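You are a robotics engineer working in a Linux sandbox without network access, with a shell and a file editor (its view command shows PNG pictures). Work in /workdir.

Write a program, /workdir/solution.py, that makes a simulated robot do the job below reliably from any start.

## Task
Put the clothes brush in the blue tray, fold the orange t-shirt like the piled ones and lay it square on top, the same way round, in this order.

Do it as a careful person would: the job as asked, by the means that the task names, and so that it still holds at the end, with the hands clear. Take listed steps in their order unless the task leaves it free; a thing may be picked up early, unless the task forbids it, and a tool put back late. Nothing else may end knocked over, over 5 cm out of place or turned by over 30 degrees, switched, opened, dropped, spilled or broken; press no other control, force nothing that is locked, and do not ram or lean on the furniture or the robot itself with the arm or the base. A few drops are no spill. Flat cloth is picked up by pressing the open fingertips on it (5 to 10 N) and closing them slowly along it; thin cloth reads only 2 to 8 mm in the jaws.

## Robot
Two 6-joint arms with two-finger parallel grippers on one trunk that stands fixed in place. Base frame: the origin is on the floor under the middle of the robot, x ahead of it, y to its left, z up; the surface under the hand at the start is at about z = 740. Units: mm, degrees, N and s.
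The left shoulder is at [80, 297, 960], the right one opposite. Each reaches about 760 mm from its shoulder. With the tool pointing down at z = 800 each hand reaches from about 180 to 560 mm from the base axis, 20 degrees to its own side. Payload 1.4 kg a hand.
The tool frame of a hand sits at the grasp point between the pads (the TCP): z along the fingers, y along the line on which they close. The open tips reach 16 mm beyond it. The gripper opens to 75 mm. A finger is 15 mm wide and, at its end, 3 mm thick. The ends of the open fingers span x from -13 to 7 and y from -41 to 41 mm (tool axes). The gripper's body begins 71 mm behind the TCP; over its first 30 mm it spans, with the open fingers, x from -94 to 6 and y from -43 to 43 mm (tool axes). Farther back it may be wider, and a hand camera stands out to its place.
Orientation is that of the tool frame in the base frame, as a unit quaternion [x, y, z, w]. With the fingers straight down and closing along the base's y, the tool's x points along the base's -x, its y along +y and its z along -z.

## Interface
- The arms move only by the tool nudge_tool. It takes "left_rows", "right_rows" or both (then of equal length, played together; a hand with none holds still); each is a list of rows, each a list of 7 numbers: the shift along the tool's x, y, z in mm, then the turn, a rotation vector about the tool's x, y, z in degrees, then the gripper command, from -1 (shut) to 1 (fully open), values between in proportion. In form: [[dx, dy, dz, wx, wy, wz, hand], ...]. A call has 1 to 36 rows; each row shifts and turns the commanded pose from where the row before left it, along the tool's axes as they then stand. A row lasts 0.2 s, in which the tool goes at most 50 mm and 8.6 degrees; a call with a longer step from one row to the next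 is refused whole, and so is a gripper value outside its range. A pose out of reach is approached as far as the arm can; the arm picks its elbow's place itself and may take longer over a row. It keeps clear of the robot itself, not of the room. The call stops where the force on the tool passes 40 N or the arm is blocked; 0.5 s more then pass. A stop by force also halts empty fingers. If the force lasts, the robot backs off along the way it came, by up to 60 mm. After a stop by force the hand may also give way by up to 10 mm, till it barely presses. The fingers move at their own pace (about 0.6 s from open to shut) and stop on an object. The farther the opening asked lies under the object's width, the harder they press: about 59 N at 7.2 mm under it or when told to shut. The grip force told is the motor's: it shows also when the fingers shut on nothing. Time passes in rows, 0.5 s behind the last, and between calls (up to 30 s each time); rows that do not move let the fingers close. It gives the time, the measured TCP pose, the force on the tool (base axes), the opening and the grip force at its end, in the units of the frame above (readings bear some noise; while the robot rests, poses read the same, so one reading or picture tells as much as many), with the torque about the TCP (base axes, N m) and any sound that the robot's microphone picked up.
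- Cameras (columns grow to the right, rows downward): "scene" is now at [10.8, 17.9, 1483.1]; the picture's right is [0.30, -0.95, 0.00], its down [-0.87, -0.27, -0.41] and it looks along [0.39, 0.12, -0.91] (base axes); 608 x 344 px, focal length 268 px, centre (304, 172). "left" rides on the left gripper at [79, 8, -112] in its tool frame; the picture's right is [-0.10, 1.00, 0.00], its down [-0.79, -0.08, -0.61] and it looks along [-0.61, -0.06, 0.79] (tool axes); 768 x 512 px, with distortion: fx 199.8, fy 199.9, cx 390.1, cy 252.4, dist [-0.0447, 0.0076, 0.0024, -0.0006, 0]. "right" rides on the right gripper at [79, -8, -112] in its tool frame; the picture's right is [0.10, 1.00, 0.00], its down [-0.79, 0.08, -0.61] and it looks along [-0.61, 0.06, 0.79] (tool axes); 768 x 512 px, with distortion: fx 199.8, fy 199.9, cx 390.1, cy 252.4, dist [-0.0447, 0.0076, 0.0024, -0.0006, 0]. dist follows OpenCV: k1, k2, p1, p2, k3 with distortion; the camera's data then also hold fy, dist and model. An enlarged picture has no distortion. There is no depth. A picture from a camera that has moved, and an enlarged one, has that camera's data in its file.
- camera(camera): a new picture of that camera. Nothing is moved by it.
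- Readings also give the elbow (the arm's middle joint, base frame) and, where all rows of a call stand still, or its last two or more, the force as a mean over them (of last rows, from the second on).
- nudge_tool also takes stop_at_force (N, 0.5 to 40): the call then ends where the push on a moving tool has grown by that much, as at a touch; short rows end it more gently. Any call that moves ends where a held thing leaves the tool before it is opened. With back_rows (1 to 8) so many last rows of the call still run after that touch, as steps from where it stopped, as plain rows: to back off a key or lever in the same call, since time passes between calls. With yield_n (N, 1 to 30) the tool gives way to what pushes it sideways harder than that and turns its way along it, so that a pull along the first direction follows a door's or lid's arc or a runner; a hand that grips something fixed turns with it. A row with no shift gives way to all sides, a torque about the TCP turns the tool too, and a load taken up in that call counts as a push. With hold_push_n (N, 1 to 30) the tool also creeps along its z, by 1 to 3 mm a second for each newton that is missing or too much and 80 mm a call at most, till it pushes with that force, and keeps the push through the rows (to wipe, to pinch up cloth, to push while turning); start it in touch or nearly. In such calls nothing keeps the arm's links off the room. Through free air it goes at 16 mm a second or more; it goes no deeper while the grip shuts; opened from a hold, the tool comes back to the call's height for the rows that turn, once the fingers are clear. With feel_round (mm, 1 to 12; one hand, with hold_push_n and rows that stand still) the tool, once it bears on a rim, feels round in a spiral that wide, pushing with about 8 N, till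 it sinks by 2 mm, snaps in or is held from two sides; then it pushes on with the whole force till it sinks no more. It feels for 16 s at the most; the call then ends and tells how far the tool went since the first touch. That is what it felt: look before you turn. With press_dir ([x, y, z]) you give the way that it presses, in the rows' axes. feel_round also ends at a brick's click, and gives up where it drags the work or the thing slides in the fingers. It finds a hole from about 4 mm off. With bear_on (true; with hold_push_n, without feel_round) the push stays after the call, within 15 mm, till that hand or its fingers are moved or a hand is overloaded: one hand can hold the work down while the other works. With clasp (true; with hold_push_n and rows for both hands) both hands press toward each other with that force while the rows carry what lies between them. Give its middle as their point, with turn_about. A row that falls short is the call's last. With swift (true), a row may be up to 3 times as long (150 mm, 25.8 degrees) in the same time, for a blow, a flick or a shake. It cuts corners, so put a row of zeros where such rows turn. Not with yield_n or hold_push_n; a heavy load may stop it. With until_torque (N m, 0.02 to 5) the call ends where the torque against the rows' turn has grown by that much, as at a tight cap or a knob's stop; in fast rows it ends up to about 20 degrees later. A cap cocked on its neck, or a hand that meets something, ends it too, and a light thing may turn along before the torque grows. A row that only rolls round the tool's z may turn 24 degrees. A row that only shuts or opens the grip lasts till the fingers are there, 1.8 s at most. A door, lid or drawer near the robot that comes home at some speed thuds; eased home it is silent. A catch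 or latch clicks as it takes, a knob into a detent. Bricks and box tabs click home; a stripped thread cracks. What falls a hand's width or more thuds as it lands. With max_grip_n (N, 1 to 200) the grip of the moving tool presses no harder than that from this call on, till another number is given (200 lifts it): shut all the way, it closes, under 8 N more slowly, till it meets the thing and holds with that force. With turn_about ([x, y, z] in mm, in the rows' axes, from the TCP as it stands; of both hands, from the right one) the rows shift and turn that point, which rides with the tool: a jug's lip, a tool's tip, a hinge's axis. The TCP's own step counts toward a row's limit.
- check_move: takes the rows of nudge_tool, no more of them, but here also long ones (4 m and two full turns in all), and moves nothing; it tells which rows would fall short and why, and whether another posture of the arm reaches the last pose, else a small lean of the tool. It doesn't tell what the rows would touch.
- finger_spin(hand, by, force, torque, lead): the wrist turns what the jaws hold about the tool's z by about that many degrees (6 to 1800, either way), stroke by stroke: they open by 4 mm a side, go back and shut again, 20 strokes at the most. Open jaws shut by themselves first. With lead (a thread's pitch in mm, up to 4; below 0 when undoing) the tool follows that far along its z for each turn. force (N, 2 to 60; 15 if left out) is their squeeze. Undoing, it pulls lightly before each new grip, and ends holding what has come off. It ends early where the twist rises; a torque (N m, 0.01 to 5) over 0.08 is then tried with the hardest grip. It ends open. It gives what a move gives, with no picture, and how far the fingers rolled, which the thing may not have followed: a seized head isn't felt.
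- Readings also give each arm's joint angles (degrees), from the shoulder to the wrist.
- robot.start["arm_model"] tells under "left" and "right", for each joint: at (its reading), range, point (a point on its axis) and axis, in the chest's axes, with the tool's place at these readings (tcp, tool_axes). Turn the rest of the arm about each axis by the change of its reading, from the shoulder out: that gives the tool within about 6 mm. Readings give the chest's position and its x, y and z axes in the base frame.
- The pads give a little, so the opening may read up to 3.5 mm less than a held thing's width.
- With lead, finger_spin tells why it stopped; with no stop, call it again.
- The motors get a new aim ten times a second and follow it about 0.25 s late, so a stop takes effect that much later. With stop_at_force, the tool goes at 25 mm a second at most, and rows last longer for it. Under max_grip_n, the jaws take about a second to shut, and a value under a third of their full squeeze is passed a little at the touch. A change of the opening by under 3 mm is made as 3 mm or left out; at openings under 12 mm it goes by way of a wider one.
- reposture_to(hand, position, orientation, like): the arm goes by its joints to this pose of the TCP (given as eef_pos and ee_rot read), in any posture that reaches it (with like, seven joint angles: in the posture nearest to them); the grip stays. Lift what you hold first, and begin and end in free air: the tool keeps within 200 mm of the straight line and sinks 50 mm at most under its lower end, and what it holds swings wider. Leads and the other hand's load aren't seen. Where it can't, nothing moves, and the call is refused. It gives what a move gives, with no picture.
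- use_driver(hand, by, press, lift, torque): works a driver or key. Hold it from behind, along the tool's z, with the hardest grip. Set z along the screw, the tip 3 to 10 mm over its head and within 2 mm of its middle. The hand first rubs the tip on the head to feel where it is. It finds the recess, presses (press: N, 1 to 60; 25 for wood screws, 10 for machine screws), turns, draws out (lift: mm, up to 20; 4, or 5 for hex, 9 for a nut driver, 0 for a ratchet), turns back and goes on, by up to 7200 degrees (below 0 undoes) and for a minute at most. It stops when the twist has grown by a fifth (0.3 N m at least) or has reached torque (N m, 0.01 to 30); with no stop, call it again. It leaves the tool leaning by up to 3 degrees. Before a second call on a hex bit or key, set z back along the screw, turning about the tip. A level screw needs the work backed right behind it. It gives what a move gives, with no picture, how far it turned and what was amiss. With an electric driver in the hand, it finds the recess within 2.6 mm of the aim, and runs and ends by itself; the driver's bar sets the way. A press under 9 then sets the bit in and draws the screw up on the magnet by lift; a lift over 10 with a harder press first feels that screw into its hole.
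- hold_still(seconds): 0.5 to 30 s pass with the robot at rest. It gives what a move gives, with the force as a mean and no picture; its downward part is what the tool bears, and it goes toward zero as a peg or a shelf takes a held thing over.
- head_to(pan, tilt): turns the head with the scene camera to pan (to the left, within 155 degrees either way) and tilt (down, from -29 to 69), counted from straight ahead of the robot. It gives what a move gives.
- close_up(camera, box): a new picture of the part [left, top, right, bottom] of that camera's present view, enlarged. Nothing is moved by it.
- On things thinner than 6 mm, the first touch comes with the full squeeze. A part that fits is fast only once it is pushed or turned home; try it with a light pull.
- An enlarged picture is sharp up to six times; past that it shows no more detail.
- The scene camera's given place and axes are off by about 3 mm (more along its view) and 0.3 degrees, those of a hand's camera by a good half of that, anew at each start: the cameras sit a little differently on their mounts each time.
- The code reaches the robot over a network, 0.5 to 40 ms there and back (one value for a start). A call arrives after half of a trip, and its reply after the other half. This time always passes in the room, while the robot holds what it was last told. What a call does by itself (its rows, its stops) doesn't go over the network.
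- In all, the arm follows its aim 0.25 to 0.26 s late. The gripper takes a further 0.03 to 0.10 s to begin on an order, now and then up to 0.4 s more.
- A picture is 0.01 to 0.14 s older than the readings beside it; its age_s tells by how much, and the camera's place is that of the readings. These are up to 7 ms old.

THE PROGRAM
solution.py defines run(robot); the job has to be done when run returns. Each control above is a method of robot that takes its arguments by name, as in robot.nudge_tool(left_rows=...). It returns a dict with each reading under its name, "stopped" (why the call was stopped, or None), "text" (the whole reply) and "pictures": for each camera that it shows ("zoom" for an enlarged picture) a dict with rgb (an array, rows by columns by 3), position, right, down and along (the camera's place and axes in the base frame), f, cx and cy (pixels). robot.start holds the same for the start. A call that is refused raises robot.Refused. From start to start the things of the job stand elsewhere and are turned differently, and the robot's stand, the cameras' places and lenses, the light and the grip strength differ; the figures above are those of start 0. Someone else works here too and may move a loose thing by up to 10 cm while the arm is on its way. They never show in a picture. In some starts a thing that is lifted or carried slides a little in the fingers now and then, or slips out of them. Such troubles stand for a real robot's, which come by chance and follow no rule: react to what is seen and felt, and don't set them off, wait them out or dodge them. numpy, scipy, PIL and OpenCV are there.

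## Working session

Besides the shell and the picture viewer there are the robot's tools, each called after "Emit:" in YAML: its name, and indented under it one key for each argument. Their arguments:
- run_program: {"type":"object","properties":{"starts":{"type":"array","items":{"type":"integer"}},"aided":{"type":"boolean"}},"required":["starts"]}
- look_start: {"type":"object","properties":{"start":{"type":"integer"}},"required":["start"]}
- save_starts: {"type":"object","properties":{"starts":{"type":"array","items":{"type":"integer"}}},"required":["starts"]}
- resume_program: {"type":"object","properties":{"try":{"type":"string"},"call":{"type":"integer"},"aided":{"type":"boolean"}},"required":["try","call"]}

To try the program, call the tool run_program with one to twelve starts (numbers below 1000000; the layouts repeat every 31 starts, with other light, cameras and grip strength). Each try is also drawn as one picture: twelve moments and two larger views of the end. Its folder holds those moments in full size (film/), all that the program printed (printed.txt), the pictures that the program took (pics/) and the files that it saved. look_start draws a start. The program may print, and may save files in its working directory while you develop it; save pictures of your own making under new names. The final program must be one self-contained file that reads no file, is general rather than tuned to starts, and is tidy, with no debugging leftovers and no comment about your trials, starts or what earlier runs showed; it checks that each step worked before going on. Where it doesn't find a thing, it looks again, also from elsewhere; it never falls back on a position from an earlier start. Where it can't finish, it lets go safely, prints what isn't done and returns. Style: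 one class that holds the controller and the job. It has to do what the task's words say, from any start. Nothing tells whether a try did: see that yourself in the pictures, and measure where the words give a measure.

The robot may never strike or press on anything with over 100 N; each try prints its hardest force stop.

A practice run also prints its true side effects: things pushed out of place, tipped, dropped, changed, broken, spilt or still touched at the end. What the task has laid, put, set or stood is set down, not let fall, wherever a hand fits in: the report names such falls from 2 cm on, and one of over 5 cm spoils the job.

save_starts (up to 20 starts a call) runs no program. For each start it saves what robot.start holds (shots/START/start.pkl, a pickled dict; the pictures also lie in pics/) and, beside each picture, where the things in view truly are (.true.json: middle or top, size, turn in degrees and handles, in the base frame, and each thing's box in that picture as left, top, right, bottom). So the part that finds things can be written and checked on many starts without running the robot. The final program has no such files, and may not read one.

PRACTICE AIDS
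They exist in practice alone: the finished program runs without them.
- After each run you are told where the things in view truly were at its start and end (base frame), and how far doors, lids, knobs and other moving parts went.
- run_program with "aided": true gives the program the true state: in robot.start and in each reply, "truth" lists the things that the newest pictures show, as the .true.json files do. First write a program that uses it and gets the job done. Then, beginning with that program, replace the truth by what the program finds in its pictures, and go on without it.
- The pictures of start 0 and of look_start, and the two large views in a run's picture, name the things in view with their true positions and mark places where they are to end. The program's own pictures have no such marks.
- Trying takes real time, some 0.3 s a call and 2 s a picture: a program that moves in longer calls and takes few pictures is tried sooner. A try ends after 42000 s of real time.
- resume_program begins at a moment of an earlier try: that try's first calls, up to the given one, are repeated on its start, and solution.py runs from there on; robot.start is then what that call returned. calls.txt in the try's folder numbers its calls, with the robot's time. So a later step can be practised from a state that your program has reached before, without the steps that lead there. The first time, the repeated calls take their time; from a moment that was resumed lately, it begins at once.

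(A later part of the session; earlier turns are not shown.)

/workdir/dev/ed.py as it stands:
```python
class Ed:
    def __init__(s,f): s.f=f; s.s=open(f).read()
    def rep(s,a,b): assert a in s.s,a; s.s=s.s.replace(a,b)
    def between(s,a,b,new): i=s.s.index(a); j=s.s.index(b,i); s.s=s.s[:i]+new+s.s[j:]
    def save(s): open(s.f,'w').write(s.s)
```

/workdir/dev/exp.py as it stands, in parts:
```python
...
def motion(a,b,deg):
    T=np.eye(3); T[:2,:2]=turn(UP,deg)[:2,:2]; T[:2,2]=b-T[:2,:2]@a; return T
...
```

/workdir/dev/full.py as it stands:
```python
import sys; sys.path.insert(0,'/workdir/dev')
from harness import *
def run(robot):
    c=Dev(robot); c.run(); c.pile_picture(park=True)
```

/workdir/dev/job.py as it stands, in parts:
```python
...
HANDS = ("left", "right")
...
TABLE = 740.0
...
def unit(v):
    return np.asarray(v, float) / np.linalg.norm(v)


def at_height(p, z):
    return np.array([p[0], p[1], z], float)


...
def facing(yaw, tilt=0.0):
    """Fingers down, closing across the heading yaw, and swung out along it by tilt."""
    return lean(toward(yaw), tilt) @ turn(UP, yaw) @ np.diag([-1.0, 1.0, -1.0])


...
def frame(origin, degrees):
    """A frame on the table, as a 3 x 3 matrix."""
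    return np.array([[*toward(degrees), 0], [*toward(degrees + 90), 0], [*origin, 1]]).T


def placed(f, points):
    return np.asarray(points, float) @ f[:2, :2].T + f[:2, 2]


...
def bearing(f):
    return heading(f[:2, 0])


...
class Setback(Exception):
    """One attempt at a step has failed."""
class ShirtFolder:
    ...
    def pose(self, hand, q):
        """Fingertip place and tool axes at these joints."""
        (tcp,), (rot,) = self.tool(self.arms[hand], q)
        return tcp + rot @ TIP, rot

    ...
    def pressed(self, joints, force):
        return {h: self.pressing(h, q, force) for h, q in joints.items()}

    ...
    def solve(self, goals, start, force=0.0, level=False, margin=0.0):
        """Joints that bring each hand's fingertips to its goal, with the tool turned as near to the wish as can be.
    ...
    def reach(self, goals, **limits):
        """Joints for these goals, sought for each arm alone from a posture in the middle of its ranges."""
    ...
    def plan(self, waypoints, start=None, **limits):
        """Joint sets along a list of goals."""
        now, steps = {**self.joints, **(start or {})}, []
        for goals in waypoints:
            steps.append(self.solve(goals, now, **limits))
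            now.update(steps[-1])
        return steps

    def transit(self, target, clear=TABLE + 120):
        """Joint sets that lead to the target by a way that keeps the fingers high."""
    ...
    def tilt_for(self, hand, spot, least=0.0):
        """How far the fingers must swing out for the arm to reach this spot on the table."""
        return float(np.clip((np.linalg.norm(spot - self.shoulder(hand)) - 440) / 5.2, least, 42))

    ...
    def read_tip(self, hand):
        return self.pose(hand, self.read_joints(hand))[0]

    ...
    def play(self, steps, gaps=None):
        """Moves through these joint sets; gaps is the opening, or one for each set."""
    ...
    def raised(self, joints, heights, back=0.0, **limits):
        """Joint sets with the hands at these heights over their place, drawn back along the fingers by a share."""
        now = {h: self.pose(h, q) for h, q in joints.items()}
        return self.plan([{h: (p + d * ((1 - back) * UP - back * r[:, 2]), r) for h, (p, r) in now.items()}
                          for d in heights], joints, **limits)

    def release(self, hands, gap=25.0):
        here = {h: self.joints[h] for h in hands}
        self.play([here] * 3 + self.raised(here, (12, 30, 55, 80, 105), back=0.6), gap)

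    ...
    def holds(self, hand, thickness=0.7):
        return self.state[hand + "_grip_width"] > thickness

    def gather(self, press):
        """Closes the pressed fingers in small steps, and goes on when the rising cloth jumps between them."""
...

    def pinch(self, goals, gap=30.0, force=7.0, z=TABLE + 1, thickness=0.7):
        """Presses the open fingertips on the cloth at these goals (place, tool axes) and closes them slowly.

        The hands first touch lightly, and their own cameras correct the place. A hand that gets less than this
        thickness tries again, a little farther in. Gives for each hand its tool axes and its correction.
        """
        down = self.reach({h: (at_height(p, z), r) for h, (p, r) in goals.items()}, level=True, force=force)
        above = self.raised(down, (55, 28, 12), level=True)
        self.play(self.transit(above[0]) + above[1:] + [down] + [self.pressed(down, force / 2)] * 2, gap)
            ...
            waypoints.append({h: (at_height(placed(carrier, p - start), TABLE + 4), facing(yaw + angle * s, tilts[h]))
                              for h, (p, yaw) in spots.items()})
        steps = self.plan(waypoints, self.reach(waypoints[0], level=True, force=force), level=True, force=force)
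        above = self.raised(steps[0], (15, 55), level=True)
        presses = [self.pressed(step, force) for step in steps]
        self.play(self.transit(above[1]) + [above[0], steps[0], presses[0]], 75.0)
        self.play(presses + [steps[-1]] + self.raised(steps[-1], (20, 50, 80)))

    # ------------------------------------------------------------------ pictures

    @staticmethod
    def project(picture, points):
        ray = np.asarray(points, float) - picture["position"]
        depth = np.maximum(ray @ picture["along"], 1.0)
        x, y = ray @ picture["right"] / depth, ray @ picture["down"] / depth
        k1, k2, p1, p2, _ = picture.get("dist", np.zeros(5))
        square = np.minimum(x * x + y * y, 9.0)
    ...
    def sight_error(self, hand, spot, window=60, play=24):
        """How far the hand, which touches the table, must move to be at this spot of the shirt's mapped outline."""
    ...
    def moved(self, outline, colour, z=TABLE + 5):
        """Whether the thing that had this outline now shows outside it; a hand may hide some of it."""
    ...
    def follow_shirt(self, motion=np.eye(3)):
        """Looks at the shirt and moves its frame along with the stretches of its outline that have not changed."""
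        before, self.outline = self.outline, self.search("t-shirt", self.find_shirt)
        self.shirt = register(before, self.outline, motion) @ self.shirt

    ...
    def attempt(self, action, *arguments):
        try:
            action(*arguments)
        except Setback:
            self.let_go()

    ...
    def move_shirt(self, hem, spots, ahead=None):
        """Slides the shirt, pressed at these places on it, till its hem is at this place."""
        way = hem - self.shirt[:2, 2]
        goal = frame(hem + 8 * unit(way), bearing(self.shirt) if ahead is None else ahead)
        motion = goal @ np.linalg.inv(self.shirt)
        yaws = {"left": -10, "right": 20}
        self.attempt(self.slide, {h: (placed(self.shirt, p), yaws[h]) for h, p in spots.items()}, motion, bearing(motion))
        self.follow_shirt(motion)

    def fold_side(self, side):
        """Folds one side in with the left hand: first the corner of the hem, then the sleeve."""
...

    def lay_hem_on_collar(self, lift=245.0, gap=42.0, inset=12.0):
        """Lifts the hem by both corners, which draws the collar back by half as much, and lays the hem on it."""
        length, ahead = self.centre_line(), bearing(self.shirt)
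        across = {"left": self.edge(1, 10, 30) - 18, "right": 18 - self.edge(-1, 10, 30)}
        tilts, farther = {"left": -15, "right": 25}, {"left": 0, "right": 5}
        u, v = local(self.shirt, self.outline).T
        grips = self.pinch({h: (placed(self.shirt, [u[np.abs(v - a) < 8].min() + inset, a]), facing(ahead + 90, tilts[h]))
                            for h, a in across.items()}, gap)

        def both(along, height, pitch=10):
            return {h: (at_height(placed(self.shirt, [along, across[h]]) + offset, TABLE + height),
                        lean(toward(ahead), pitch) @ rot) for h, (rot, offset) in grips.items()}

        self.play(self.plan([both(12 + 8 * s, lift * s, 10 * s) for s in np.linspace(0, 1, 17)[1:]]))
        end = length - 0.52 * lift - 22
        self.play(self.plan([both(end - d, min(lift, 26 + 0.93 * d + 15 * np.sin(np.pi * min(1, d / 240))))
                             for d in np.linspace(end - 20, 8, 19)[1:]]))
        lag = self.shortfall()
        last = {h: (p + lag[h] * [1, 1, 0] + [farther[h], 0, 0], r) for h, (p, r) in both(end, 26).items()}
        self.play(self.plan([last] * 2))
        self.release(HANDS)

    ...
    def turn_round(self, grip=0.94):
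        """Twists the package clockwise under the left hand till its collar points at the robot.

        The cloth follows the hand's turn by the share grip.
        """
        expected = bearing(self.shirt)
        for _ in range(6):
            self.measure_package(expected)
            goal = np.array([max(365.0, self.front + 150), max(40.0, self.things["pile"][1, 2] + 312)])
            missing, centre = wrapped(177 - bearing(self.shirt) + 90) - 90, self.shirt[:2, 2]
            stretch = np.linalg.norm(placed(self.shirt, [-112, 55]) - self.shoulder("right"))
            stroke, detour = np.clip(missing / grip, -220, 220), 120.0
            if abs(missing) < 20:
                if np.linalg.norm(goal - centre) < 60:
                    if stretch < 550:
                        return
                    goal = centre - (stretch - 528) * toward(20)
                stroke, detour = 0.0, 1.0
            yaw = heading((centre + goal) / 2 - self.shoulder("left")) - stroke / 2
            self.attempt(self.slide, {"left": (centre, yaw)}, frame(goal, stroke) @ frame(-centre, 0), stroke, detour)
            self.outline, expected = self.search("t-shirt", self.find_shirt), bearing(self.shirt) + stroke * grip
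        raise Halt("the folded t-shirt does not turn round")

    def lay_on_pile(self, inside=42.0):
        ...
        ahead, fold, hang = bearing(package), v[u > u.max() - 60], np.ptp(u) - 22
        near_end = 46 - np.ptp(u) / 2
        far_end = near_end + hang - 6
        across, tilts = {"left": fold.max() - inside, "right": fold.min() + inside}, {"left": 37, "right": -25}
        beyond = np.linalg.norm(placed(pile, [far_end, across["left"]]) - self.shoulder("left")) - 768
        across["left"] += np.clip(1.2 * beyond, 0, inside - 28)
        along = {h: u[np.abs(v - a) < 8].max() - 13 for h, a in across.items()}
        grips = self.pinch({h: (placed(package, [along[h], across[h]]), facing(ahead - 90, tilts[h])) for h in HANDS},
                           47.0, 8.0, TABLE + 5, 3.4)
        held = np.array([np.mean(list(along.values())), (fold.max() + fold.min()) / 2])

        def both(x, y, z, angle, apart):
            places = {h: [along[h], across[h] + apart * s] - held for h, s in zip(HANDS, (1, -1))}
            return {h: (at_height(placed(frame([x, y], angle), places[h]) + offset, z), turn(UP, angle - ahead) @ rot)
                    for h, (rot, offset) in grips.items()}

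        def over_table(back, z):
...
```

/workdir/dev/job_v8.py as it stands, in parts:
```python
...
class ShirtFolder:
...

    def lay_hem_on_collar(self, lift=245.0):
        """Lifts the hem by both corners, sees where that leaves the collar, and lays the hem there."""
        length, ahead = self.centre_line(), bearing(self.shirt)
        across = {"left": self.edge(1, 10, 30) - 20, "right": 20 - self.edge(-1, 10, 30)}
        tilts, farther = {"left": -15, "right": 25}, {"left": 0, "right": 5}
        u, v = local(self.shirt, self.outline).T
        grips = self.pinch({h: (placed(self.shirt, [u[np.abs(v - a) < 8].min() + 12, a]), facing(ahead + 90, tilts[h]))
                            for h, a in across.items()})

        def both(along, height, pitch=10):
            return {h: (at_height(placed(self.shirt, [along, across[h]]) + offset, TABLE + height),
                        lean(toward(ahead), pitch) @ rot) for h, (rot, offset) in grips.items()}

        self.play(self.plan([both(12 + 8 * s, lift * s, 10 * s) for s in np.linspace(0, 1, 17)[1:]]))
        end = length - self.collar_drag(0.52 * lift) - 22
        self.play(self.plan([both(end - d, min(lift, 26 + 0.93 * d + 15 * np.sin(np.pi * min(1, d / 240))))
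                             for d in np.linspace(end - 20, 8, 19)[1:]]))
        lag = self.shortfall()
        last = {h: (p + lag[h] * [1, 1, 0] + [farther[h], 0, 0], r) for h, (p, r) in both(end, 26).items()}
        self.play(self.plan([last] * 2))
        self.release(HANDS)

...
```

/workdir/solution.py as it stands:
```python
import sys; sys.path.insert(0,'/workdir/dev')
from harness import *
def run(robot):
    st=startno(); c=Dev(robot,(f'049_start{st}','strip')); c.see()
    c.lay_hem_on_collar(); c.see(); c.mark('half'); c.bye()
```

```bash
cd /workdir/dev; cp job.py job_v9.py; python - <<'EOF'
from ed import *
e=Ed('job.py')
e.between('    def pinch(self','    # ------------------------------------------------------------------ pictures','''    def pinch(self, goals, gap=30.0, force=8.0, z=TABLE + 1, thickness=0.7):
        """Presses the open fingertips on the cloth at these goals (place, tool axes) and closes them slowly.

        The hands first touch lightly, which tells the height, and their own cameras correct the place. A hand that
        gets less than this thickness tries again farther in. Gives for each hand its tool axes and its correction.
        """
        down = self.reach({h: (at_height(p, z), r) for h, (p, r) in goals.items()}, level=True, force=force)
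        above = self.raised(down, (55, 28, 12), level=True)
        self.play(self.transit(above[0]) + above[1:] + [down] + [self.pressed(down, 3.5)] * 2, gap)
        self.joints.update(down)
        if self.moved(self.outline, orange):
            raise Setback("the t-shirt has been moved")
        grips, floors = {}, {h: np.clip(self.read_tip(h)[2], z - 10, z + 10) for h in goals}
        for miss in range(3):
            spots = {h: p + 3 * miss * unit(self.outline.mean(0) - p) for h, (p, _) in goals.items() if h not in grips}
            spots = {h: p + self.sight_error(h, p) for h, p in spots.items()}
            touch = {h: self.joints[h] for h in spots}
            down = self.solve({h: (at_height(p, floors[h]), goals[h][1]) for h, p in spots.items()},
                              self.joints, level=True, force=force)
            hop = self.raised(touch, (16, 16), level=True) + self.raised(down, (16, 16, 6), level=True)
            press = self.pressed(down, force + miss)
            self.play([touch] + hop + [down] + [press] * 2, gap)
            self.gather(press)
            self.joints.update(down)
            grips.update({h: (self.pose(h, q)[1], spots[h] - goals[h][0])
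                          for h, q in down.items() if self.holds(h, thickness)})
            empty = {h: q for h, q in down.items() if h not in grips}
            if not empty:
                return grips
            hop = self.raised(empty, (8, 16, 16, 16, 6), level=True)
            self.play(hop + [empty] + [self.pressed(empty, 3.5)] * 2, [0.0] * 2 + [gap] * 6)
            self.joints.update(empty)
        self.release(goals)
        raise Setback("the pinch missed the cloth")

    def slide(self, spots, motion, angle, detour=0.0, force=4.0):
        """Presses open hands on the cloth at these spots (place, yaw, tilt) and takes it along by a motion.

        The motion turns by angle. Cloth turns under a hand more easily while it travels, so the way may bow out
        to the left by detour.
        """
        start = np.mean([spot[0] for spot in spots.values()], 0)
        shift = placed(motion, start) - start
        waypoints = []
        for s in np.linspace(0, 1, int(max(abs(angle) / 4.5, (np.linalg.norm(shift) + 2 * detour) / 12)) + 3):
            carrier = frame(start + shift * s + [0, detour * np.sin(np.pi * s)], angle * s)
            waypoints.append({h: (at_height(placed(carrier, p - start), TABLE + 4), facing(yaw + angle * s, tilt))
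                              for h, (p, yaw, tilt) in spots.items()})
        steps = self.plan(waypoints, self.reach(waypoints[0], level=True, force=force), level=True, force=force)
        above = self.raised(steps[0], (15, 55), level=True)
        presses = [self.pressed(step, force) for step in steps]
        self.play(self.transit(above[1]) + [above[0], steps[0], presses[0]], 75.0)
        self.play(presses + [steps[-1]] + self.raised(steps[-1], (20, 50, 80)))

''')
e.between('        yaws = {"left": -10, "right": 20}','        self.follow_shirt(motion)','''        yaws = {"left": -10, "right": 20}
        tilts = {h: max(self.tilt_for(h, placed(f, p)) for f in (self.shirt, goal)) for h, p in spots.items()}
        presses = {h: (placed(self.shirt, p), yaws[h], tilts[h]) for h, p in spots.items()}
        self.attempt(self.slide, presses, motion, bearing(motion))
''')
e.rep('stroke, detour = 0.0, 1.0','stroke = detour = 0.0')
e.rep('''            self.attempt(self.slide, {"left": (centre, yaw)}, frame(goal, stroke) @ frame(-centre, 0), stroke, detour)
''','''            motion = frame(goal, stroke) @ frame(-centre, 0)
            self.attempt(self.slide, {"left": (centre, yaw, 0.0)}, motion, stroke, detour)
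''')
e.rep('47.0, 8.0, TABLE + 5, 3.4)','47.0, 10.0, TABLE + 5, 3.4)')
e.rep('def lay_hem_on_collar(self, lift=245.0, gap=42.0, inset=12.0):','def lay_hem_on_collar(self, lift=245.0):')
e.rep('''        grips = self.pinch({h: (placed(self.shirt, [u[np.abs(v - a) < 8].min() + inset, a]), facing(ahead + 90, tilts[h]))
                            for h, a in across.items()}, gap)
''','''        corners = {h: placed(self.shirt, [u[np.abs(v - a) < 8].min() + 12, a]) for h, a in across.items()}
        grips = self.pinch({h: (corners[h], facing(ahead + 90, tilts[h])) for h in HANDS}, 36.0)
''')
e.save()
EOF
sed -i "s/+105)}/+105,0)}/" t1.py; python t1.py 0 4 16 2>&1 | cut -c1-100; awk 'length>120 {print FILENAME": "FNR": "length}' job.py; cp full.py ../solution.py
```

```text
0 [194. 227.] [ 323. -282.]
4 [294. 227.] [ 412. -257.]
16 [234.  58.] [ 366. -425.]
job.py: 629: 124
job.py: 634: 131
job.py: 688: 121
job.py: 1038: 129
```

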